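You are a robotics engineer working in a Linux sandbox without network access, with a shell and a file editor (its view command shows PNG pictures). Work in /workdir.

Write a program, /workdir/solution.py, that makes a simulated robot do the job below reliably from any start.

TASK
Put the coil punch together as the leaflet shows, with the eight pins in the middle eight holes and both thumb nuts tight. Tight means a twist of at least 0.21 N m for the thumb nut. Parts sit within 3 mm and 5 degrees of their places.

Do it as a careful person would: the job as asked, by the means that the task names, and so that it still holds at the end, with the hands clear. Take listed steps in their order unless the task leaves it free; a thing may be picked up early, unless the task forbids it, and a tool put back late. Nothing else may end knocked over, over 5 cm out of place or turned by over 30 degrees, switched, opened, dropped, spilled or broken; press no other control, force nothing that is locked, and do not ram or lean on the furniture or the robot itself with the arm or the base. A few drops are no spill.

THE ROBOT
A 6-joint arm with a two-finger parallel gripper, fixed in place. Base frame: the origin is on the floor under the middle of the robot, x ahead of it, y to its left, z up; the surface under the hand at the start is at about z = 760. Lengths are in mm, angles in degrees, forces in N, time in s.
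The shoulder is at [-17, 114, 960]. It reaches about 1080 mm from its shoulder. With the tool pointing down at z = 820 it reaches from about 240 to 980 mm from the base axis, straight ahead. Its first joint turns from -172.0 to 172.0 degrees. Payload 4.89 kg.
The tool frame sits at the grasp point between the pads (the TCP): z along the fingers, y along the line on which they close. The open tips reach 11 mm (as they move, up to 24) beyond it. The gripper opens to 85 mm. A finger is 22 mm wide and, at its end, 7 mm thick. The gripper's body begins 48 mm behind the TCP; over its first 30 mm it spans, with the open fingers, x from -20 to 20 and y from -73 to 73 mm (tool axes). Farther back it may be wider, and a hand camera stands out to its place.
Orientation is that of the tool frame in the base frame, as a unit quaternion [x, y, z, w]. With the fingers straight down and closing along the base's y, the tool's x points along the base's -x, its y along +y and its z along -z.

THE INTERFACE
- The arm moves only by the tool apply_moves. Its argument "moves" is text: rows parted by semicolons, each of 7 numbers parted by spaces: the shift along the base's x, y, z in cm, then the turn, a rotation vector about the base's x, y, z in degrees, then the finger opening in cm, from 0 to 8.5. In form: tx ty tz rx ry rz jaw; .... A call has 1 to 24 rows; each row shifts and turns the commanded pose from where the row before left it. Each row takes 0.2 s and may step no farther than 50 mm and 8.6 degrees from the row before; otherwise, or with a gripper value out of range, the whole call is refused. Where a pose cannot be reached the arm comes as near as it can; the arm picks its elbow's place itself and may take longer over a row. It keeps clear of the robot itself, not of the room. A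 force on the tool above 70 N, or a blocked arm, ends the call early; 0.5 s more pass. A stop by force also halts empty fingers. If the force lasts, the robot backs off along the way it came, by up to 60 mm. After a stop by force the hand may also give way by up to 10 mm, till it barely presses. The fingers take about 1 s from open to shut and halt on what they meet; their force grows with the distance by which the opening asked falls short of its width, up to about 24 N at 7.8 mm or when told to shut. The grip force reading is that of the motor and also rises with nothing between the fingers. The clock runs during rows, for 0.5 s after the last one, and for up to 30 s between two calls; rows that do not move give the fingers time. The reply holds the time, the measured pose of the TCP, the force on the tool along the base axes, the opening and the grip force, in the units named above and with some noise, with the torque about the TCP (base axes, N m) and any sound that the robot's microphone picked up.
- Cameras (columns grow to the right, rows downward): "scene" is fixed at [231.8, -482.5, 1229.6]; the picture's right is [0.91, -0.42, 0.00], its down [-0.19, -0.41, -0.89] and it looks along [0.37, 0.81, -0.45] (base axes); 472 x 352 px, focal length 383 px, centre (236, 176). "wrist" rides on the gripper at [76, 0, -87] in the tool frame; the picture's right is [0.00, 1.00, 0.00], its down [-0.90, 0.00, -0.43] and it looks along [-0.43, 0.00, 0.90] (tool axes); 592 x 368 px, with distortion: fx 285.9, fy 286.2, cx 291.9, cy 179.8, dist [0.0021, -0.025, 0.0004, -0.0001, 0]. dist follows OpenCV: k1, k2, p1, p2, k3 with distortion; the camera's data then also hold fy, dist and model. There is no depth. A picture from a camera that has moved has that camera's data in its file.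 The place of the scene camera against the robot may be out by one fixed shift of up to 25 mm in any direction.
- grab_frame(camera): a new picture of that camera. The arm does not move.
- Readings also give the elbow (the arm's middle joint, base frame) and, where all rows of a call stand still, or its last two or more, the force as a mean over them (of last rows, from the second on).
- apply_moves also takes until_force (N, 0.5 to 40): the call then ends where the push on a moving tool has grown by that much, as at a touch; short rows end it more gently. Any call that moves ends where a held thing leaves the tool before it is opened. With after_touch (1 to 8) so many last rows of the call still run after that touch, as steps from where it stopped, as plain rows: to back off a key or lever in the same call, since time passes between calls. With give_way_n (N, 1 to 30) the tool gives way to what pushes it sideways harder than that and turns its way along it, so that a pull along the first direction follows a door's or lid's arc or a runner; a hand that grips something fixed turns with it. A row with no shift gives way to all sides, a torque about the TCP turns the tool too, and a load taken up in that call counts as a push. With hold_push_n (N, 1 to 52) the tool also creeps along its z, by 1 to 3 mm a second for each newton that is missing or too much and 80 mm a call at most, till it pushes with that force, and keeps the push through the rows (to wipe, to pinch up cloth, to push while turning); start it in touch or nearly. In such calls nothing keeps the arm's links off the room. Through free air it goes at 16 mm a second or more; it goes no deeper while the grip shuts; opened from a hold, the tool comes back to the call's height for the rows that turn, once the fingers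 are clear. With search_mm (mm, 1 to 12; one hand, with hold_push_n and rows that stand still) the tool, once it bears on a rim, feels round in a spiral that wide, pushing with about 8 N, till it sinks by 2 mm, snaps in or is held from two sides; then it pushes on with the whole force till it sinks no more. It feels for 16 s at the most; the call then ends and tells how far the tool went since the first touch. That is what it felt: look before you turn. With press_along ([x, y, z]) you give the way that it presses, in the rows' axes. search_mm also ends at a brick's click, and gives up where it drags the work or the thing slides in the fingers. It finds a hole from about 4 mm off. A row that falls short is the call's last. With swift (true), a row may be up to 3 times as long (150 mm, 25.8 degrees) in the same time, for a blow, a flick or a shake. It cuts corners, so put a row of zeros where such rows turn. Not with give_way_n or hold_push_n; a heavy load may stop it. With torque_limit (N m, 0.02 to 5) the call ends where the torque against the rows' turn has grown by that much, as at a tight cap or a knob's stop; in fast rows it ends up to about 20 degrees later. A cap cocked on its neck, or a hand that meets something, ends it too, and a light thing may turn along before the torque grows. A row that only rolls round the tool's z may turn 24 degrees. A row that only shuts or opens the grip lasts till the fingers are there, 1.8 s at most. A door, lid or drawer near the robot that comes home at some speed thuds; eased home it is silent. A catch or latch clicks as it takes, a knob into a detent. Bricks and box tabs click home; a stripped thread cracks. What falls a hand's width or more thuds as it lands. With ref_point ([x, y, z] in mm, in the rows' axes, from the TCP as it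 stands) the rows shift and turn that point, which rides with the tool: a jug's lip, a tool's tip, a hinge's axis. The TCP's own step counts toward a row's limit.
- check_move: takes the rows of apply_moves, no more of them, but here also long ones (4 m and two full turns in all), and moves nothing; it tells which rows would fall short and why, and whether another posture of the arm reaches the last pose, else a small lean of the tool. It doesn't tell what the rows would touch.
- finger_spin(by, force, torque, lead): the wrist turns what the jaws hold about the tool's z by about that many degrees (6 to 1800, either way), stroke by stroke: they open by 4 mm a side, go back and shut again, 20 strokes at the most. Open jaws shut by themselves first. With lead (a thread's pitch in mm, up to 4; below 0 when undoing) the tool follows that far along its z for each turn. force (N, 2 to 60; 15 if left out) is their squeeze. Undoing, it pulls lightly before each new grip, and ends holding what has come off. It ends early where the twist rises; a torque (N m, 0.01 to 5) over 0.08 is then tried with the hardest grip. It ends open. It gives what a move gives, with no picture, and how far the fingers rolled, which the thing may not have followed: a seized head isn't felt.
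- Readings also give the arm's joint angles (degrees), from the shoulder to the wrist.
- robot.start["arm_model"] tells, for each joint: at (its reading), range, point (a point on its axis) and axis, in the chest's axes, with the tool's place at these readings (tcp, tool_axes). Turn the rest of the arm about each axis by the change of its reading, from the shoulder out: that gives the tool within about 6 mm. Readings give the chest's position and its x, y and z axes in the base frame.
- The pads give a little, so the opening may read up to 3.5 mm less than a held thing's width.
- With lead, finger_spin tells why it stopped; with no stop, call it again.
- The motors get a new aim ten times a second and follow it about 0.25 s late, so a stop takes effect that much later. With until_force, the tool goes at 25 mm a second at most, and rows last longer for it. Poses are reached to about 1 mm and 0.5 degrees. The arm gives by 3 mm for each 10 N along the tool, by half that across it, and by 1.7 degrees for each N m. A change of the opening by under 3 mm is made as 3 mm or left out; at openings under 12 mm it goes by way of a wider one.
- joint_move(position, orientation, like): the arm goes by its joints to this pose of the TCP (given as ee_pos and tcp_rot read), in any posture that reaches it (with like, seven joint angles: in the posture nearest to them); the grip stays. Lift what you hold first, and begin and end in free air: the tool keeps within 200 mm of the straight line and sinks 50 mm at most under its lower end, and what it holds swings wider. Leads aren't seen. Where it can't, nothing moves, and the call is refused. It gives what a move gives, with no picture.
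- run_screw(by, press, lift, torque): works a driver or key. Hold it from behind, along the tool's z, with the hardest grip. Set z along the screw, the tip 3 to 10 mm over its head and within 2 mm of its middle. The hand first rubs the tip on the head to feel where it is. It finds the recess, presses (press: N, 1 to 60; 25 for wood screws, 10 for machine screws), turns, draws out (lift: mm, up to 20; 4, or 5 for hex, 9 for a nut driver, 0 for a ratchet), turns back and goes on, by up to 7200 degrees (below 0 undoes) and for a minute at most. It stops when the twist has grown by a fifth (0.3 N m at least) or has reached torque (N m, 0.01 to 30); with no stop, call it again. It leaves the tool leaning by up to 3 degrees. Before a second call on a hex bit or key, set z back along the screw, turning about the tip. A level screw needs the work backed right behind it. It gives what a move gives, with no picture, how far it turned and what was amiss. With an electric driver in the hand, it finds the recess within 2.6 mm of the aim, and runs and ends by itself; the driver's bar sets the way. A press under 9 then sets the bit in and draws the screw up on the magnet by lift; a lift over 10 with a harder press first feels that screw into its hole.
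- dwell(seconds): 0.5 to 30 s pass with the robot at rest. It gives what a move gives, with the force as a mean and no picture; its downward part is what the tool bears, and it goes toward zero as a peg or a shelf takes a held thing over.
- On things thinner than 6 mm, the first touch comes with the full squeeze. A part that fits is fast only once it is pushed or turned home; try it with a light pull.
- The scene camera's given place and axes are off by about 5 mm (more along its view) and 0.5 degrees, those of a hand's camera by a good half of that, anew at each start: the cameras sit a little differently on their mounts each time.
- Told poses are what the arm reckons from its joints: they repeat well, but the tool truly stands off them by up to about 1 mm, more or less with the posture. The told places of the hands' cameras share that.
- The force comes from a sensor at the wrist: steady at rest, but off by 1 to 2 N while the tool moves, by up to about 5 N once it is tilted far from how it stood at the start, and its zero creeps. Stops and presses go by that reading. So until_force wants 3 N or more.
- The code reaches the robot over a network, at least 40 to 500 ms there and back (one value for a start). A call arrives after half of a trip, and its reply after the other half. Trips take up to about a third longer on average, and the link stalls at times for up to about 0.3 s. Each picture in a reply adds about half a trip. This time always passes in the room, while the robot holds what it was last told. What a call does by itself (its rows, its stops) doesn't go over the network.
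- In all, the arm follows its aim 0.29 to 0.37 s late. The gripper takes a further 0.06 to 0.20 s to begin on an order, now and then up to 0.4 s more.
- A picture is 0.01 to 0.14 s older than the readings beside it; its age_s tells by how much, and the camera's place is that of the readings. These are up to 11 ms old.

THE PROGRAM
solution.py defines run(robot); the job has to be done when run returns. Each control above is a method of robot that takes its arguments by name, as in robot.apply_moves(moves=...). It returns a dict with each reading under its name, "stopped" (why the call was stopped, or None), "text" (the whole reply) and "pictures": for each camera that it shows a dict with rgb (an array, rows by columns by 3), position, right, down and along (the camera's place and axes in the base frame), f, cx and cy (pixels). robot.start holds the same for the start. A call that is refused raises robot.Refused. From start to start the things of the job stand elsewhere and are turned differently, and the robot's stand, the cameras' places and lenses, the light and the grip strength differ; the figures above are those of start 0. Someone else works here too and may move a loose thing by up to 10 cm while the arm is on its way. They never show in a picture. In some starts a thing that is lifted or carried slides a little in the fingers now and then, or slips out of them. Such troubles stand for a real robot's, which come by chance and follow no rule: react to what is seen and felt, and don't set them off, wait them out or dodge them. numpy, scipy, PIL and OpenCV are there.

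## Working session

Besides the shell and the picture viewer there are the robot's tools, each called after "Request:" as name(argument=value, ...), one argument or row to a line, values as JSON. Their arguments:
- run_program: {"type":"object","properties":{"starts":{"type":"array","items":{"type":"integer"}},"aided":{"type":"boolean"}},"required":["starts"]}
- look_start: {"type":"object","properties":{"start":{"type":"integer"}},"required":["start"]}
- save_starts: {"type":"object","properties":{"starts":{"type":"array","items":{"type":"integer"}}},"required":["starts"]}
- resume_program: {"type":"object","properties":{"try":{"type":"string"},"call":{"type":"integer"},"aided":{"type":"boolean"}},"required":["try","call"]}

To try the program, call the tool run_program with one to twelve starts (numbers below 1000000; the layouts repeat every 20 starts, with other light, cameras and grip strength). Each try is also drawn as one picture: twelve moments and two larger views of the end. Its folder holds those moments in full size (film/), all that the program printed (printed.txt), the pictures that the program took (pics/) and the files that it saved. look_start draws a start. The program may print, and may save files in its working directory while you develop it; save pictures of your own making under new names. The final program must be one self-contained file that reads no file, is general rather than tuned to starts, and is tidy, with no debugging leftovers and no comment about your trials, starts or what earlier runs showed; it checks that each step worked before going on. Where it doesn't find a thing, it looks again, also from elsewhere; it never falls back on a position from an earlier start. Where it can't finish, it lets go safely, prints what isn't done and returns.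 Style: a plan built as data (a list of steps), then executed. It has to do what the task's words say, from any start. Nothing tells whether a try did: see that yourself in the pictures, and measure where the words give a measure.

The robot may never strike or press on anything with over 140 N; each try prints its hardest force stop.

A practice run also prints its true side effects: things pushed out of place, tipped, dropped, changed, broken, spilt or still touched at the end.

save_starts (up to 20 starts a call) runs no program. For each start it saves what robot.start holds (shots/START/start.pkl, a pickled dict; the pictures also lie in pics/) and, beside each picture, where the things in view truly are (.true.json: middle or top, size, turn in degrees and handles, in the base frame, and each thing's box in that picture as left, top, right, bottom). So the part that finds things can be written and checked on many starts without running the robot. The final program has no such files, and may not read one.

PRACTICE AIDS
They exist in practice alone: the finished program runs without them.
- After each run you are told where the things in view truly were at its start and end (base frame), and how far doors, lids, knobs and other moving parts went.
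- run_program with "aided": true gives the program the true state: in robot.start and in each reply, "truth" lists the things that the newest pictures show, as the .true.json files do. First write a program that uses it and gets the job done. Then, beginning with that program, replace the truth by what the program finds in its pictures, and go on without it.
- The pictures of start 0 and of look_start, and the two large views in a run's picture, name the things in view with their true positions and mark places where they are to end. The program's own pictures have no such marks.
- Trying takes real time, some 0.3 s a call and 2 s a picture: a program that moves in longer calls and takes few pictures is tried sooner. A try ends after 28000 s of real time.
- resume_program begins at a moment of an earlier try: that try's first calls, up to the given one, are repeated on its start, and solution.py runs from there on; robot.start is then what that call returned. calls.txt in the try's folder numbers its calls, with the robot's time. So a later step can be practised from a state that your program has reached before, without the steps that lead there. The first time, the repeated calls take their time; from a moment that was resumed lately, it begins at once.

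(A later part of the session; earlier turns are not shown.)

```bash
cd /workdir && ls && wc -l src/*.py && cat build.sh && cat src/a_head.py src/b_shapes.py
```

```text
__pycache__
build.sh
core.py
dev_drop.py
dev_log.py
dev_skip.py
dev_survey.py
dev_x.py
dev_x1.py
dev_x2.py
devlib.py
ed.py
ev
g1.py
g1b.py
g2.py
g3.py
geo.py
geofit.py
layouts.pkl
lg
lib0.py
mont.py
p1.pkl
pics
plan.py
res.sh
runs
sheet.py
shots
show.py
solution.py
src
start0
t_a.py
t_b.py
t_c.py
t_dbg.py
t_find.py
t_leaf.py
t_post.py
t_room.py
t_s.py
t_s2.py
t_x.py
t_x2.py
t_x3.py
v
  105 src/a_head.py
  291 src/b_shapes.py
  306 src/c_view.py
  123 src/d_find.py
  170 src/e_arm.py
  166 src/f_bench.py
  341 src/g_hand.py
  315 src/h_work.py
 1817 total
#!/bin/sh
cd /workdir; cat src/*.py > core.py; cat core.py $@ > solution.py
"""Assembles the coil punch in the order of its leaflet.

Lengths are in mm and angles in degrees. A pose is a 4 x 4 matrix; the frame of a part lies in the
middle of its underside. Parts are found by their colours in pictures of the hand camera and then
measured by fitting their edges, on the table, in the fingers and in their places.
"""
from copy import copy
from dataclasses import dataclass, field
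from functools import cached_property, lru_cache
from itertools import product

import cv2
import numpy as np
from scipy import ndimage
from scipy.spatial import cKDTree
from scipy.spatial.transform import Rotation

TABLE = 760.0


class Trouble(Exception):
    """A step went wrong; it may be tried again."""


# ---------------------------------------------------------------- poses

def pose(x=0.0, y=0.0, z=0.0, yaw=0.0):
    c, s = np.cos(np.radians(yaw)), np.sin(np.radians(yaw))
    return np.array([[c, -s, 0, x], [s, c, 0, y], [0, 0, 1, z], [0, 0, 0, 1]], float)


def motion(six):
    """The pose for a shift and a rotation vector."""
    T = np.eye(4)
    T[:3, :3] = cv2.Rodrigues(np.radians(np.asarray(six[3:], float)))[0]
    T[:3, 3] = six[:3]
    return T


def turn(x=0.0, y=0.0, z=0.0):
    return motion([0, 0, 0, x, y, z])


def rotvec(R):
    return Rotation.from_matrix(R[:3, :3]).as_rotvec(degrees=True)


def six_of(T):
    return np.r_[T[:3, 3], rotvec(T)]


def inv(T):
    out = np.eye(4)
    out[:3, :3] = T[:3, :3].T
    out[:3, 3] = -T[:3, :3].T @ T[:3, 3]
    return out


def apply(T, points):
    return np.asarray(points) @ T[:3, :3].T + T[:3, 3]


def nudged(T, step, pivot):
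    """The pose after a small motion about a pivot that is given in its own frame."""
    return T @ pivot @ motion(step) @ inv(pivot)


def shifted(T, shift):
    out = T.copy()
    out[:3, 3] += shift
    return out


def raised(T, height):
    return shifted(T, [0, 0, height])


def yaw_of(T):
    return np.degrees(np.arctan2(-T[0, 1], T[1, 1]))


def wrap(angle):
    return (angle + 180) % 360 - 180


def apart(A, B):
    return float(np.hypot(*(A[:2, 3] - B[:2, 3])))


def angle_between(A, B):
    return float(np.linalg.norm(rotvec(inv(A) @ B)))


def span(reach, step):
    n = int(np.ceil(reach / step - 1e-9))
    return np.arange(-n, n + 1) * step


def grid(*axes):
    return np.stack(np.meshgrid(*axes, indexing="ij"), -1).reshape(-1, len(axes))


SAME, DOWN = np.eye(4), turn(y=180)


# ---------------------------------------------------------------- shapes

class Box:
    def __init__(self, x, y, z):
        self.lo, self.hi = np.array([x, y, z], float).T

    def cuts(self, eye, rays, grow):
        """Which of the stretches from the eye to eye + ray pass through the solid."""
        with np.errstate(divide="ignore", invalid="ignore"):
            a, b = (self.lo - grow - eye) / rays, (self.hi + grow - eye) / rays
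        enter, leave = np.minimum(a, b).max(-1), np.maximum(a, b).min(-1)
        return (enter < leave) & (enter < 1) & (leave > 0)

    def covers(self, xy, grow=0.0):
        return ((xy > self.lo[:2] - grow) & (xy < self.hi[:2] + grow)).all(-1)

    def skin(self, step):
        counts = np.ceil((self.hi - self.lo) / step).astype(int) + 1
        points = grid(*[np.linspace(a, b, n) for a, b, n in zip(self.lo, self.hi, counts)])
        return points[((points == self.lo) | (points == self.hi)).any(1)]


class Rod:
    """An upright cylinder."""

    def __init__(self, x, y, radius, z):
        self.xy, self.radius, self.z = np.array([x, y], float), radius, np.array(z, float)

    def cuts(self, eye, rays, grow):
        off = eye[:2] - self.xy
        a, b = (rays[..., :2] ** 2).sum(-1) + 1e-9, rays[..., :2] @ off
        root = np.sqrt(np.maximum(b * b - a * (off @ off - (self.radius + grow) ** 2), 0))
        with np.errstate(divide="ignore", invalid="ignore"):
            low, high = ((h - eye[2]) / rays[..., 2] for h in self.z + [-grow, grow])
        enter = np.maximum((-b - root) / a, np.minimum(low, high))
        leave = np.minimum((-b + root) / a, np.maximum(low, high))
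        return (enter < leave) & (enter < 1) & (leave > 0)

    def covers(self, xy, grow=0.0):
        return np.linalg.norm(xy - self.xy, axis=-1) < self.radius + grow

    def skin(self, step):
        count = int(2 * np.pi * self.radius / step) + 4
        levels = np.linspace(*self.z, int(np.ceil(np.ptp(self.z) / step)) + 1)
        return np.vstack([circle(*self.xy, z, self.radius, count)[:, :3] for z in levels])

    def flanks(self, eye):
        """The two lines of the outline, as seen from the eye."""
        off = eye[:2] - self.xy
        half = np.arccos(min(1.0, self.radius / max(np.hypot(*off), 1e-6)))
        angles = np.arctan2(off[1], off[0]) + np.array([half, -half])
        feet = self.xy + self.radius * np.c_[np.cos(angles), np.sin(angles)]
        step = max(1.5, np.ptp(self.z) / 14)
        return np.vstack([line([*p, self.z[0]], [*p, self.z[1]], step) for p in feet])


class Tipped:
    """A solid that is turned into another pose."""

    def __init__(self, solid, T):
        self.solid, self.T = solid, T
        points = self.skin(2.0)
        self.covers = Box(*np.c_[points.min(0), points.max(0)]).covers

    def cuts(self, eye, rays, grow):
        return self.solid.cuts(apply(inv(self.T), eye), rays @ self.T[:3, :3], grow)

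    def skin(self, step):
        return apply(self.T, self.solid.skin(step))

    def flanks(self, eye):
        return tipped_edges(self.solid.flanks(apply(inv(self.T), eye)), self.T)


# Edges are tables of samples: point, direction, and whether the left side is known to be the darker.

def line(a, b, step=6.0):
    a, b = np.array(a, float), np.array(b, float)
    length = np.linalg.norm(b - a)
    n = max(3, int(length / step))
    share = (np.arange(n)[:, None] + 0.5) / n
    return np.c_[a + share * (b - a), np.tile((b - a) / length, (n, 1)), np.zeros(n)]


def circle(x, y, z, radius, n=16, hole=False):
    a = (np.arange(n) + 0.5) * 2 * np.pi / n
    c, s = np.cos(a), np.sin(a)
    return np.c_[x + radius * c, y + radius * s, np.full(n, z), -s, c, 0 * a, np.full(n, float(hole))]


def rectangle(x, y, z, step=6.0):
    corners = [(x[0], y[0], z), (x[1], y[0], z), (x[1], y[1], z), (x[0], y[1], z)]
    return np.vstack([line(corners[i - 1], corners[i], step) for i in range(4)])


def uprights(x, y, z):
    return np.vstack([line([a, b, z[0]], [a, b, z[1]], 4) for a in x for b in y])


def tipped_edges(edges, T):
    return np.c_[apply(T, edges[:, :3]), edges[:, 3:6] @ T[:3, :3].T, edges[:, 6]]


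def both(half):
    return (-half, half)


@dataclass(eq=False)
class Kind:
    """What a sort of thing looks like and how it is held."""
    name: str
    solids: list
    edges: list
    rounds: list = field(default_factory=list)      # cylinders whose outline can be seen
    colour: str = "white"
    level: float = 0.0                              # height at which its colour is sought
    bare: list = field(default_factory=list)        # patches on it without that colour
    yaws: tuple = (0,)                              # headings to try, as arguments of arange
    rests: tuple = (0,)                             # heights above the table at which it may lie
    upright: tuple = None                           # of a fallen thing: its standing kind, and that kind's frame

    @cached_property
    def samples(self):
        return np.vstack(self.edges)

    @cached_property
    def skin(self):
        return np.vstack([solid.skin(5.0) for solid in self.solids])

    @cached_property
    def footprint(self):
        return np.unique(np.round(self.skin * [1, 1, 0] / 8) * 8, axis=0)

    @cached_property
    def radius(self):
        return float(np.hypot(*self.skin[:, :2].T).max())

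    def seen_from(self, eye):
        return np.vstack([self.samples] + [rod.flanks(eye) for rod in self.rounds])

    def covers(self, xy, grow=0.0):
        return np.any([solid.covers(xy, grow) for solid in self.solids], axis=0)


@dataclass(eq=False)
class Thing:
    kind: Kind
    pose: np.ndarray
    riders: list = field(default_factory=list)      # things that sit in or on it

    def move_to(self, T):
        for rider in self.riders:
            rider.move_to(T @ inv(self.pose) @ rider.pose)
        self.pose = T

    def riders_at(self, T):
        return [Thing(rider.kind, T @ inv(self.pose) @ rider.pose) for rider in self.riders]

    @property
    def skin(self):
        return apply(self.pose, self.kind.skin)

    def covers(self, xy, grow=0.0):
        return self.kind.covers((xy - self.pose[:2, 3]) @ self.pose[:2, :2], grow)

    def is_at(self, T, distance, angle):
        return np.linalg.norm((self.pose - T)[:3, 3]) < distance and angle_between(self.pose, T) < angle


# ---------------------------------------------------------------- the parts

DECK, ROW, SHOULDER, POST_TOP = 40.0, 25.0, 107.0, 125.0
POSTS = (-98.0, 98.0)
HOLES = (np.arange(12) - 5.5) * 12.7
DOWEL_X, DOWELS = -62.5, (-48.0, -16.0)
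NESTS = [(x, y) for x in (-45, -15, 15, 45) for y in (-18, 18)]

BASE = Kind(
    "punch base",
    [Box(both(125), both(65), (0, DECK))]
    + [Rod(x, ROW, 4, (DECK, POST_TOP)) for x in POSTS]
    + [Rod(x, ROW, 14, (DECK, DECK + 3)) for x in POSTS]
    + [Rod(DOWEL_X, y, 3, (DECK, DECK + 14)) for y in DOWELS],
    [rectangle(both(85), (-64.6, 47.5), DECK), rectangle(both(124.7), both(64.7), DECK - 1, 12)]
    + [circle(x, ROW, DECK, 3.25, 8, hole=True) for x in HOLES]
    + [circle(x, ROW, DECK + 2.9, 14, 20) for x in POSTS]
    + [circle(x, ROW, POST_TOP, 3, 8) for x in POSTS],
    rounds=[Rod(x, ROW, 4, (DECK + 6, POST_TOP - 3)) for x in POSTS],
    colour="blue", level=DECK - 6, bare=[Box(both(85), (-80, 47), (0, 1))], yaws=(0, 360, 5))

STUD = Kind(
    "threaded end of the post", [Rod(0, 0, 4, (0, 17)), Rod(0, 0, 3, (17, 18))],
    [circle(0, 0, 18, 3.05, 20)], rounds=[Rod(0, 0, 4, (2, 16))])

TRAY = Kind(
    "chip tray",
    [Box(both(74), both(56), (0, 3)), Box(both(74), (-56, -54), (0, 20)), Box(both(74), (54, 56), (0, 20)),
     Box((-74, -72), both(56), (0, 20)), Box((72, 74), both(56), (0, 20)), Box(both(6), (-85, -57), (0, 29))],
    [rectangle(both(74.1), both(56.3), 19.8, 4), rectangle(both(73.8), both(56.1), 0.5, 8),
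     rectangle(both(70.3), both(52.7), 5.1, 8), rectangle(both(6.1), (-84.7, -57), 28.8, 2.5)],
    colour="red", level=12, yaws=(0, 360, 5))

STOP = Kind(
    "paper stop", [Box(both(10), both(28), (0, 20))],
    [rectangle(both(9.9), both(27.9), 20, 3), rectangle(both(10), both(28), 0, 5)]
    + [circle(0, y, 20, 3.45, 14, hole=True) for y in both(16)],
    colour="yellow", level=12, yaws=(0, 180, 7.5))


def plate(name, thickness, bore, **looks):
    """A perforated plate; one mark of its row is blank, which tells its ends apart."""
    return Kind(
        name, [Box(both(115), both(17), (0, thickness))],
        [rectangle(both(115), both(17), thickness), rectangle(both(115), both(17), 0, 12)]
        + [circle(x, 0, thickness, bore, 10, hole=True) for x in np.delete(HOLES, 8)]
        + [circle(x, 0, thickness, 4.35, 16, hole=True) for x in POSTS],
        yaws=(0, 180, 2.5), rests=(14, 0), **looks)


STRIPPER = plate("stripper plate", 6, 3.65, colour="hole", level=6)
CARRIER = plate("pin carrier", 12, 3.12, colour="yellow", level=7)

BAR = Kind(
    "pressure bar", [Box(both(115), both(14), (11, 21))] + [Rod(x, 0, 11, (0, 11)) for x in POSTS],
    [rectangle(both(114.8), both(13.8), 21, 4), rectangle(both(114.8), both(13.8), 11, 8)]
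    + [circle(x, 0, 21, 4.55, 24, hole=True) for x in POSTS],
    colour="dark", level=16, yaws=(0, 180, 2.5), rests=(14, 0))

SPRING = Kind(
    "die spring", [Rod(0, 0, 8.5, (0, 25))],
    [circle(0, 0, 23.6, 5.9, 12, hole=True), circle(0, 0, 23.6, 8.4, 20), circle(0, 0, 0.6, 8.5, 40)],
    rounds=[Rod(0, 0, 8.5, (2, 23))], colour="green", level=13)

NUT = Kind(
    "thumb nut", [Rod(0, 0, 14.7, (0, 15))],
    [circle(0, 0, 15, 4.2, 20, hole=True), circle(0, 0, 15, 14.6, 32), circle(0, 0, 4.7, 14.6, 20)],
    colour="yellow", level=8)

PIN = Kind(
    "punch pin", [Rod(0, 0, 3, (0, 41)), Rod(0, 0, 5.5, (41, 51))],
    [circle(0, 0, 50.9, 5.3, 20), circle(0, 0, 41, 5.4, 20), circle(0, 0, 0.5, 2.6, 16)],
    rounds=[Rod(0, 0, 2.95, (2, 40)), Rod(0, 0, 5.45, (41, 51))], level=46)

BLOCK = Kind(
    "pin block", [Box(both(62), both(34), (0, 28))],
    [rectangle(both(61.9), both(33.9), 27.9, 4), rectangle(both(62), both(34), 0, 8),
     uprights(both(62), both(34), (0, 28))],
    colour="brown", level=16, yaws=(0, 180, 5))


def fallen(kind, height, middle, slope=0.0, **looks):
    """The kind lying on its side, with its top toward x. The point at `middle` of its axis is that high."""
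    T = pose(z=height) @ turn(y=90 - slope) @ pose(z=-middle)
    return Kind(kind.name, [Tipped(solid, T) for solid in kind.solids], [tipped_edges(kind.samples, T)],
                [Tipped(rod, T) for rod in kind.rounds], level=height, upright=(kind, T), **looks)


FALLEN = {STOP: fallen(STOP, 10, 10, colour="yellow", yaws=(0, 180, 7.5)),
          SPRING: fallen(SPRING, 8.4, 12.5, colour="green", yaws=(0, 180, 10)),
          PIN: fallen(PIN, 4.5, 25, 3.5, colour="steel", yaws=(0, 360, 5))}


def fingertip(opening):
    """How far the tips reach beyond the tool's origin."""
    return 24.3 - 57.15 + np.sqrt(57.15 ** 2 - (opening / 2 - 5.7) ** 2)


def hand(opening):
    """The gripper with its camera, in the tool's frame."""
    tip, side = fingertip(opening), opening / 2
    solids = [Box(both(20), both(73), (-85, -48)), Rod(0, 0, 40, (-200, -75)),
              Box((-56, 110), both(20), (-120, -78))]
    for half, inner, outer, low, high in ((11, 0, 7, 0, 38), (11, 7, 14, 6, 36), (13, 4, 22, 33, 46),
                                          (20, 0, 34, 44, 58), (20, -6, 46, 58, 75)):
        for sign in both(1):
            y = sorted(sign * np.minimum([side + inner, side + outer], [60, 73]))
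            solids.append(Box(both(half), y, (tip - high, tip - low)))
    return solids


@lru_cache(maxsize=None)
def hand_skin(opening):
    return np.vstack([solid.skin(6.0) for solid in hand(opening)])


# The leaflet: x to its right, y up the sheet. Its drawings are (x, y, half width, half height).
SHEET_SIZE, SHEET_LEAN = (420, 303), 30.0
DRAWINGS = [(-152, 220, 36, 18), (-55, 212, 34, 18), (50, 212, 42, 22), (151, 215, 34, 18),
            (-152, 125, 34, 16), (-52, 128, 34, 20), (50, 120, 40, 20), (151, 126, 30, 22),
            (-152, 38, 28, 18), (-28, 55, 42, 26), (125, 55, 53, 28), (-115, 287, 82, 9)]
```

```bash
cd /workdir && cat src/c_view.py src/d_find.py
```

```text
# ---------------------------------------------------------------- pictures

def told_pose(picture):
    T = np.eye(4)
    axes = np.array([picture["right"], picture["down"], picture["along"]], float).T
    T[:3, :3] = Rotation.from_matrix(axes).as_matrix()
    T[:3, 3] = picture["position"]
    return T


def ramp(value, low, high):
    return np.clip((value - low) / (high - low), 0, 1).astype(np.float32)


def sample(image, uv, how=cv2.INTER_LINEAR):
    """The image's values at a two-dimensional array of pixel positions."""
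    uv = uv.astype(np.float32)
    return cv2.remap(image, uv[..., 0], uv[..., 1], how, borderMode=cv2.BORDER_REPLICATE)


class View:
    """A picture of the hand camera. `mount` is the camera's pose in the tool's frame."""

    def __init__(self, picture, tool, mount, opening):
        self.rgb = np.asarray(picture["rgb"], np.float32)
        self.tool, self.pose, self.opening = tool, tool @ mount, opening
        self.load = None        # what the fingers hold
        self.focal = np.array([picture["f"], picture.get("fy", picture["f"])])
        self.centre = np.array([picture["cx"], picture["cy"]])
        self.dist = np.array(picture.get("dist", np.zeros(5)), float)

    @property
    def eye(self):
        return self.pose[:3, 3]

    def project(self, points):
        q = (points - self.eye) @ self.pose[:3, :3]
        depth = np.maximum(q[..., 2], 1e-3)
        x, y = np.clip(q[..., 0] / depth, -1.4, 1.4), np.clip(q[..., 1] / depth, -1.0, 1.0)
        k1, k2, p1, p2, k3 = self.dist
        r = x * x + y * y
        gain = 1 + r * (k1 + r * (k2 + r * k3))
        bent = np.stack([x * gain + 2 * p1 * x * y + p2 * (r + 2 * x * x),
                         y * gain + p1 * (r + 2 * y * y) + 2 * p2 * x * y], -1)
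        return bent * self.focal + self.centre

    def inside(self, uv, margin=3):
        return ((uv > margin) & (uv < np.array(self.rgb.shape[1::-1]) - 1 - margin)).all(-1)

    def pixel(self, uv):
        """Row and column of the nearest pixels."""
        return np.clip(np.rint(uv[..., ::-1]), 0, np.array(self.rgb.shape[:2]) - 1).astype(np.int32)

    def rays(self, uv):
        lens = np.array([[self.focal[0], 0, self.centre[0]], [0, self.focal[1], self.centre[1]], [0, 0, 1]])
        flat = cv2.undistortPoints(np.asarray(uv, float).reshape(-1, 1, 2), lens, self.dist)[:, 0]
        return np.c_[flat, np.ones(len(flat))] @ self.pose[:3, :3].T

    def on_level(self, uv, z):
        rays = self.rays(uv)
        return self.eye + rays * ((z - self.eye[2]) / np.minimum(rays[:, 2], -1e-3))[:, None]

    def hidden_by(self, T, solids, points, grow):
        back = inv(T)
        eye = apply(back, self.eye)
        rays = apply(back, points) - eye
        return np.any([solid.cuts(eye, rays, grow) for solid in solids], axis=0)

    def shows(self, points, things=(), slack=0.8):
        """Which points lie in the picture, clear of the fingers, of their load and of these things."""
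        seen = self.inside(self.project(points))
        covers = [(self.tool, hand(self.opening)[3:])]
        covers += [(thing.pose, thing.kind.solids) for thing in (self.load, *things) if thing]
        for T, solids in covers:
            seen[seen] = ~self.hidden_by(T, solids, points[seen], slack)
        return seen

    @cached_property
    def fingers(self):
        """The pixels on and next to the fingers."""
        height, width = self.rgb.shape[:2]
        rays = self.rays(grid(np.arange(2, height + 2, 4), np.arange(2, width + 2, 4))[:, ::-1])
        mask = self.hidden_by(self.tool, hand(self.opening)[3:], self.eye + 500 * rays, 4)
        return np.kron(mask.reshape(-(-height // 4), -1), np.ones((4, 4), bool))

    @cached_property
    def balanced(self):
        """The picture with the cloth on the table made white."""
        pixels = self.rgb[::4, ::4].reshape(-1, 3) + 1
        bright, pale = pixels.max(1), pixels.min(1) / pixels.max(1)
        cloth = (pale > 0.75) & (bright < 250) & (bright > 0.6 * np.percentile(bright, 90))
        white = np.median(pixels[cloth], 0) if cloth.sum() > 100 else np.full(3, np.percentile(bright, 90))
        return cv2.GaussianBlur(self.rgb, (0, 0), 0.6) / white.astype(np.float32)

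    @cached_property
    def colours(self):
        """For each colour, how well every pixel has it, from 0 to 1."""
        hue, saturation, value = cv2.split(cv2.cvtColor(self.balanced, cv2.COLOR_RGB2HSV))
        vivid = ramp(saturation, 0.22, 0.4) * ramp(value * saturation, 0.04, 0.09)

        def near(middle, half):
            return vivid * ramp(abs(wrap(hue - middle)), half + 3, half - 3)

        around = cv2.morphologyEx(value, cv2.MORPH_CLOSE, np.ones((41, 41), np.uint8)) + 0.02
        close_by = cv2.morphologyEx(value, cv2.MORPH_CLOSE, np.ones((15, 15), np.uint8)) + 0.02
        return {"red": near(0, 14), "brown": near(25, 10), "yellow": near(52, 16), "green": near(130, 35),
                "blue": near(205, 22), "vivid": vivid * ramp(saturation, 0.35, 0.45),
                "dark": ramp(value / around, 0.75, 0.45) * (1 - vivid),
                "hole": ramp(value / close_by, 0.85, 0.55) * ramp(close_by, 0.4, 0.55),
                "white": ramp(value, 0.45, 0.6) * ramp(saturation, 0.25, 0.15), "black": ramp(value, 0.35, 0.25)}

    @cached_property
    def slopes(self):
        """Per pixel, relative to brightness: the colour's structure tensor and the grey's gradient."""
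        smooth = cv2.GaussianBlur(self.rgb, (0, 0), 0.9)
        scale = 8 * (smooth.mean(2, keepdims=True) + 25)
        dx, dy = cv2.Sobel(smooth, -1, 1, 0) / scale, cv2.Sobel(smooth, -1, 0, 1) / scale
        return np.dstack([(dx * dx).mean(2), (dx * dy).mean(2), (dy * dy).mean(2), dx.mean(2), dy.mean(2)])


# ---------------------------------------------------------------- fitting edges

@dataclass
class Fit:
    pose: np.ndarray
    support: float      # share of the visible edge samples that lie on an edge of the picture
    count: int          # visible samples

    def good(self, support=0.5, count=20):
        return self.support >= support and self.count >= count


class Outline:
    """The edge samples of a kind at a pose that a view shows, with their normals in the picture."""

    def __init__(self, view, kind, T, others=()):
        edges = kind.seen_from(apply(inv(T), view.eye))
        world = apply(T, edges[:, :3])
        keep = view.shows(world, others) & ~view.hidden_by(T, kind.solids, world, -0.7)
        edges, world = edges[keep], world[keep]
        self.view, self.points, self.hole = view, edges[:, :3], edges[:, 6] > 0
        self.uv = view.project(world)
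        along = view.project(world + 0.1 * edges[:, 3:6] @ T[:3, :3].T) - self.uv
        self.along = along / (np.linalg.norm(along, axis=1, keepdims=True) + 1e-9)
        self.normal = self.along[:, ::-1] * [-1, 1]

    def jacobian(self, T, pivot):
        """Pixels per step of the part's six freedoms."""
        steps = [self.view.project(apply(nudged(T, step, pivot), self.points)) for step in 0.05 * np.eye(6)]
        return (np.stack(steps, -1) - self.uv[..., None]) / 0.05

    def response(self, uv):
        """How much of an edge of the right direction each sample meets at these pixels, from 0 to 1."""
        rows, columns = np.moveaxis(self.view.pixel(uv), -1, 0)
        xx, xy, yy, gx, gy = np.moveaxis(self.view.slopes[rows, columns], -1, 0)
        nx, ny = self.normal.T.astype(np.float32)
        across = np.maximum(xx * nx * nx + 2 * xy * nx * ny + yy * ny * ny, 0)
        strength = np.where(self.hole, gx * nx + gy * ny, np.sqrt(across))
        strength = np.maximum(strength - 0.7 * np.sqrt(np.maximum(xx + yy - across, 0)), 0)
        return strength / (strength + 0.05)

    def match(self, reach):
        """Seeks the edge along each normal. Gives the offsets in pixels and where there is one."""
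        offsets = span(reach + 1.5, 0.25)
        uv = self.uv[:, None] + self.normal[:, None] * offsets[:, None]
        profile = np.mean([sample(self.view.rgb, uv + side * self.along[:, None], cv2.INTER_CUBIC)
                           for side in (-0.7, 0, 0.7)], axis=0)
        slope = 4 * ndimage.gaussian_filter1d(profile, 2, axis=1, order=1)
        slope = np.where(self.hole[:, None], slope.mean(2), np.sqrt((slope ** 2).mean(2)))
        a, b, c = slope[:, :-2], slope[:, 1:-1], slope[:, 2:]
        peaks = (b > a) & (b >= c) & (b > 1.5 + 0.015 * profile.mean((1, 2))[:, None])
        peaks &= abs(offsets[1:-1]) <= reach
        best = (peaks * np.sqrt(abs(b)) * np.exp(-(offsets[1:-1] / reach) ** 2)).argmax(1)
        a, b, c, found = (table[np.arange(len(best)), best] for table in (a, b, c, peaks))
        return offsets[best + 1] + 0.125 * (a - c) / np.minimum(a - 2 * b + c, -1e-6), found


def outlines(views, kind, T, others=()):
    every = (Outline(view, kind, T, others) for view in views)
    return [outline for outline in every if len(outline.uv) >= 4]


def sweep(views, kind, T, ranges, others=(), pivot=SAME):
    """Tries all poses within the ranges of the six freedoms, and gives the one that meets most edges."""
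    seen = outlines(views, kind, T, others)
    if not seen:
        return T
    jacobians = [outline.jacobian(T, pivot) for outline in seen]
    gain = np.percentile(np.linalg.norm(np.vstack(jacobians), axis=1), 80, axis=0)
    step = np.minimum(1.5 / np.maximum(gain, 1e-3), 3.0)
    while np.prod(2 * np.ceil(np.asarray(ranges) / step) + 1) > 12000:
        step *= 1.1
    trials = grid(*map(span, ranges, step)).astype(np.float32)
    score = 0
    for outline, J in zip(seen, jacobians):
        flat, uv = J.reshape(-1, 6).T.astype(np.float32), outline.uv.astype(np.float32)
        score += np.concatenate([outline.response(uv + (some @ flat).reshape(len(some), -1, 2)).sum(1)
                                 for some in np.array_split(trials, len(trials) // 500 + 1)])
    far = (trials / np.maximum(ranges, 1e-3)) ** 2
    return nudged(T, trials[np.argmax(score * (1 - 0.04 * far.sum(1)))], pivot)


def robust_step(J, miss, at, spread, scale):
    """The step that best explains the misses; `at` is the way come so far from the prior."""
    prior = np.diag(1 / np.maximum(spread, 1e-4) ** 2)
    step = np.zeros(len(at))
    for _ in range(5):
        weight = 1 / (1 + ((miss - J @ step) / scale) ** 2) ** 2 / 0.5 ** 2
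        step = np.linalg.solve(J.T @ (J * weight[:, None]) + prior, J.T @ (miss * weight) - prior @ at)
    return step


def refine(views, kind, T, spread, others=(), pivot=SAME, prior=None):
    """Fits the pose to the edges nearby; `spread` is how far each freedom may be from the prior."""
    prior = T if prior is None else prior
    for reach in (3.0, 2.5, 1.5, 1.5):
        seen = outlines(views, kind, T, others)
        if not seen:
            return Fit(T, 0.0, 0)
        miss, found = map(np.concatenate, zip(*[outline.match(reach) for outline in seen]))
        J = np.vstack([np.einsum("nc,nck->nk", o.normal, o.jacobian(T, pivot)) for o in seen])
        at = six_of(inv(prior @ pivot) @ T @ pivot)
        step = robust_step(J[found], miss[found], at, np.asarray(spread, float), reach / 2)
        T = nudged(T, step, pivot)
    return Fit(T, float(np.mean(found & (abs(miss - J @ step) < 0.7))), len(miss))


def measure(views, kind, T, reach, swing=0.0, others=(), lift=0.4):
    """Measures a thing that stands upright within `reach` mm and `swing` degrees of a pose."""
    swing = swing if len(kind.yaws) > 1 else 0.0
    T = sweep(views, kind, T, (reach, reach, 0, 0, 0, swing), others)
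    return refine(views, kind, T, (3, 3, lift, 0, 0, 3 if swing else 0), others)


def calibrate(views, T, mount):
    """Fits the camera's mount along with the base's pose. Gives both."""
    spread = np.array([5, 5, 0, 0, 0, 3, 4, 4, 4, 0.6, 0.6, 0.6])
    alone = [refine([view], BASE, sweep([view], BASE, T, (13, 13, 0, 0, 0, 2)), (5, 5, 5, 1, 1, 3))
             for view in views]
    usable = [(view, fit.pose) for view, fit in zip(views, alone) if fit.good(0.55, 120)]
    if len(usable) < 3:
        raise Trouble("the base is not seen well enough to calibrate the camera")
    spots = [Outline(view, BASE, found) for view, found in usable]

    def pixels(change):
        for view in views:
            view.pose = view.tool @ mount @ motion(change[6:])
        return np.concatenate([o.view.project(apply(T @ motion(change[:6]), o.points)).ravel() for o in spots])

    seen, change = np.concatenate([o.uv.ravel() for o in spots]), np.zeros(12)
    for scale in (30, 5, 1, 0.5):
        now = pixels(change)
        J = np.stack([pixels(change + step) - now for step in 0.01 * np.eye(12)], 1) / 0.01
        change = change + robust_step(J, seen - now, change, spread, scale)
    if np.median(abs(seen - pixels(change))) > 0.6:
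        raise Trouble("the views of the base do not agree")
    return mount @ motion(change[6:]), T @ motion(change[:6])


# ---------------------------------------------------------------- the leaflet

def sheet_points(step, margin=0.0):
    """Points of the leaflet on its sheet, and in the frame of its foot on the table."""
    width, height = SHEET_SIZE
    flat = grid(span(width / 2 + margin - step, step), np.arange(step / 2, height + margin, step))
    lean = np.radians(SHEET_LEAN)
    return flat, np.c_[flat[:, 0], flat[:, 1] * np.sin(lean), flat[:, 1] * np.cos(lean)]


def find_leaflet(views, middle, reach, step, swing, count):
    """Correlates the layout of the drawings with the pictures. Gives the best pose and its score."""
    flat, points = sheet_points(count)
    ink = np.any([(abs(flat - box[:2]) < box[2:]).all(1) for box in DRAWINGS], axis=0).astype(np.float32)
    shifts = grid(span(reach[0], step), span(reach[1], step), [0])
    best = (middle, -1.0)
    lights = [cv2.GaussianBlur(np.minimum(view.balanced.min(2), 1), (0, 0), 2.5) for view in views]
    for angle in span(swing, step / 3):
        T = middle @ pose(yaw=angle)
        world = apply(T, points)
        total = np.zeros((len(shifts), len(points)), np.float32)
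        weight = np.zeros_like(total)
        for view, light in zip(views, lights):
            uv = view.project(world + shifts[:, None])
            seen = view.inside(uv) & ~view.fingers[tuple(np.moveaxis(view.pixel(uv), -1, 0))]
            total += seen * sample(light, uv)
            weight += seen
        seen = weight > 0
        n = np.maximum(seen.sum(1, keepdims=True), 1)
        light = total / np.maximum(weight, 1)
        light, dark = seen * (light - light.sum(1, keepdims=True) / n), seen * (ink - (seen @ ink)[:, None] / n)
        score = -(light * dark).sum(1) / np.sqrt((light ** 2).sum(1) * (dark ** 2).sum(1) + 1e-6)
        score *= np.sqrt(seen.mean(1))
        if score.max() > best[1]:
            best = (shifted(T, shifts[score.argmax()]), float(score.max()))
    return best


def leaflet_thing(T):
    """The leaflet as an obstacle: the sheet, and the room of its stand behind it."""
    width, height = SHEET_SIZE
    lean = np.radians(SHEET_LEAN)
    levels = np.linspace(0, height, 21)
    stairs = [Box(both(width / 2), (a * np.sin(lean), b * np.sin(lean) + 8), (a * np.cos(lean), b * np.cos(lean)))
              for a, b in zip(levels, levels[1:])]
    return Thing(Kind("leaflet", stairs + [Box(both(width / 2), (0, 190), (0, 3))], []), T)

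# ---------------------------------------------------------------- finding things

class Map:
    """Pictures laid out on a level plane, over a window of the table."""
    CELL = 2.0

    def __init__(self, views, low, high, leaflet):
        self.views, self.low, self.leaflet = views, np.array(low, float), leaflet
        axes = [np.arange(a, b, self.CELL) for a, b in zip(low, high)]
        self.xy = grid(*axes).reshape(len(axes[0]), len(axes[1]), 2)

    @cached_property
    def weights(self):
        """How much each view counts in each cell: most where it looks straight down."""
        coarse = self.xy[::4, ::4]
        points = np.c_[coarse.reshape(-1, 2), np.full(coarse[..., 0].size, TABLE + 14)]
        out = []
        for view in self.views:
            rays = points - view.eye
            seen = view.shows(points, slack=4) & ~behind_leaflet(self.leaflet, view.eye, points)
            weight = seen * (rays[:, 2] ** 2 / (rays ** 2).sum(1)) ** 6 * (300 / rays[:, 2]) ** 2
            weight = weight.reshape(coarse.shape[:2]).astype(np.float32)
            weight = cv2.blur(cv2.erode(weight, np.ones((3, 3))), (2, 2))
            out.append(np.kron(weight, np.ones((4, 4), np.float32))[:len(self.xy), :self.xy.shape[1]])
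        return out

    def layers(self, colour, height):
        """For each view that adds to the map: its weights, and the colour on the plane at that height."""
        points = np.dstack([self.xy, np.full(self.xy.shape[:2], TABLE + height)])
        for view, weight in zip(self.views, self.weights):
            if weight.any():
                window = ndimage.find_objects((weight > 0).astype(np.uint8))[0]
                layer = np.zeros_like(weight)
                layer[window] = sample(view.colours[colour], view.project(points[window]))
                yield weight, layer

    def blend(self, colour, height):
        total = sum(weight * layer for weight, layer in self.layers(colour, height))
        return np.float32(total / (sum(self.weights) + 1e-9))

    def floor(self, things):
        """The points of bare table, and those with something on them that is none of these things."""
        xy = self.xy[::2, ::2].reshape(-1, 2)
        points = np.c_[xy, np.full(len(xy), TABLE + 2)]
        votes = np.zeros((len(xy), 3))
        for view, weight in zip(self.views, self.weights):
            weight = weight[::2, ::2].ravel()
            cells = np.flatnonzero(weight > 0)
            cells = cells[view.shows(points[cells], things, slack=5)]
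            pixels = tuple(view.pixel(view.project(points[cells])).T)
            marked = np.maximum(view.colours["vivid"], view.colours["black"])[pixels]
            votes[cells] += weight[cells, None] * np.c_[view.colours["white"][pixels], marked, np.ones(len(cells))]
        for thing in things:
            votes[thing.covers(xy, 8)] = (1, 0, 1) if thing.pose[2, 3] < TABLE + 3 else 0
        bare, foreign = (votes[:, :2] > 0.5 * votes[:, 2:]).T
        foreign = ndimage.binary_opening(foreign.reshape(self.xy[::2, ::2].shape[:2]), np.ones((2, 2))).ravel()
        return xy[bare], xy[foreign], xy[votes[:, 2] > 0]

    def stencil(self, kind, yaw):
        """Adds up the colour where the kind has it, and takes off what lies around."""
        offsets = span(kind.radius + 14, self.CELL)
        xy = grid(offsets, offsets).reshape(len(offsets), -1, 2) @ pose(yaw=yaw)[:2, :2]
        on = kind.covers(xy)
        off = kind.covers(xy, 13) & ~kind.covers(xy, 5)
        for patch in kind.bare:
            on, off = on & ~patch.covers(xy), off | patch.covers(xy, -3)
        if kind.colour == "hole":
            gap = np.min([np.hypot(xy[..., 0] - x, xy[..., 1]) for x in (*HOLES, *POSTS)], axis=0)
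            on, off = gap < 3, (gap > 5.5) & kind.covers(xy, -3)
        return np.float32(on / on.sum() - off / off.sum())

    def candidates(self, kind, taken, count):
        """The likeliest poses of a kind, away from the things already known."""
        layer = self.blend(kind.colour, kind.rests[0] + kind.level)
        for thing in taken:
            layer[thing.covers(self.xy, 4)] = 0
        yaws = np.arange(*kind.yaws) if len(kind.yaws) > 1 else kind.yaws
        best, heading = np.full(layer.shape, -1, np.float32), np.zeros(layer.shape)
        for yaw in yaws:
            score = cv2.filter2D(layer, -1, self.stencil(kind, yaw), borderType=cv2.BORDER_CONSTANT)
            heading[score > best] = yaw
            best = np.maximum(best, score)
        for _ in range(count):
            cell = np.unravel_index(best.argmax(), best.shape)
            if best[cell] < 0.25:
                return
            yield pose(*self.xy[cell], TABLE, heading[cell]), float(best[cell])
            best[np.linalg.norm(self.xy - self.xy[cell], axis=-1) < 25] = 0

    def best_views(self, kind, T):
        points = apply(T, kind.skin[::7])
        merit = [view.shows(points, slack=2).mean() ** 3 / np.linalg.norm(view.eye - T[:3, 3]) ** 3
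                 for view in self.views]
        return [self.views[i] for i in np.argsort(merit)[::-1][:2] if merit[i] > 0.4 * max(merit)]

    def find(self, kind, taken=(), count=1, like=None):
        """Up to `count` things of a kind, each confirmed by its edges. They carry what the thing `like` carries."""
        found = []
        for T, score in self.candidates(kind, taken, count + 2):
            views = self.best_views(kind, T)
            flips = (0, 180) if kind in (STRIPPER, CARRIER, BASE) else (0,)
            guesses = [T @ pose(z=rest, yaw=flip) for rest in kind.rests for flip in flips] if views else []
            fits = [measure(views, kind, guess, 10, 5, like.riders_at(guess) if like else (), 2) for guess in guesses]
            fit = max(fits, key=lambda f: f.support, default=None)
            if fit and fit.good(0.45):
                fit.pose[2, 3] = TABLE + min(kind.rests, key=lambda rest: abs(TABLE + rest - fit.pose[2, 3]))
                found.append((fit.support * score, Thing(kind, fit.pose)))
        things = []
        for _, thing in sorted(found, key=lambda entry: -entry[0]):
            if len(things) < count and all(apart(thing.pose, other.pose) > kind.radius for other in things):
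                things.append(thing)
        return things


def behind_leaflet(leaflet, eye, points, margin=12):
    """Which points the leaflet hides from the eye, or has right behind them."""
    back = inv(leaflet.pose @ turn(x=90 - SHEET_LEAN))
    eye, points = apply(back, eye), apply(back, points)
    share = eye[2] / (eye[2] - points[:, 2] + 1e-9)
    x, y, _ = (eye + (points - eye) * share[:, None]).T
    return ((share > 0) & (share < 1.02) & (abs(x) < SHEET_SIZE[0] / 2 + margin)
            & (y > 0) & (y < SHEET_SIZE[1] + margin))
```

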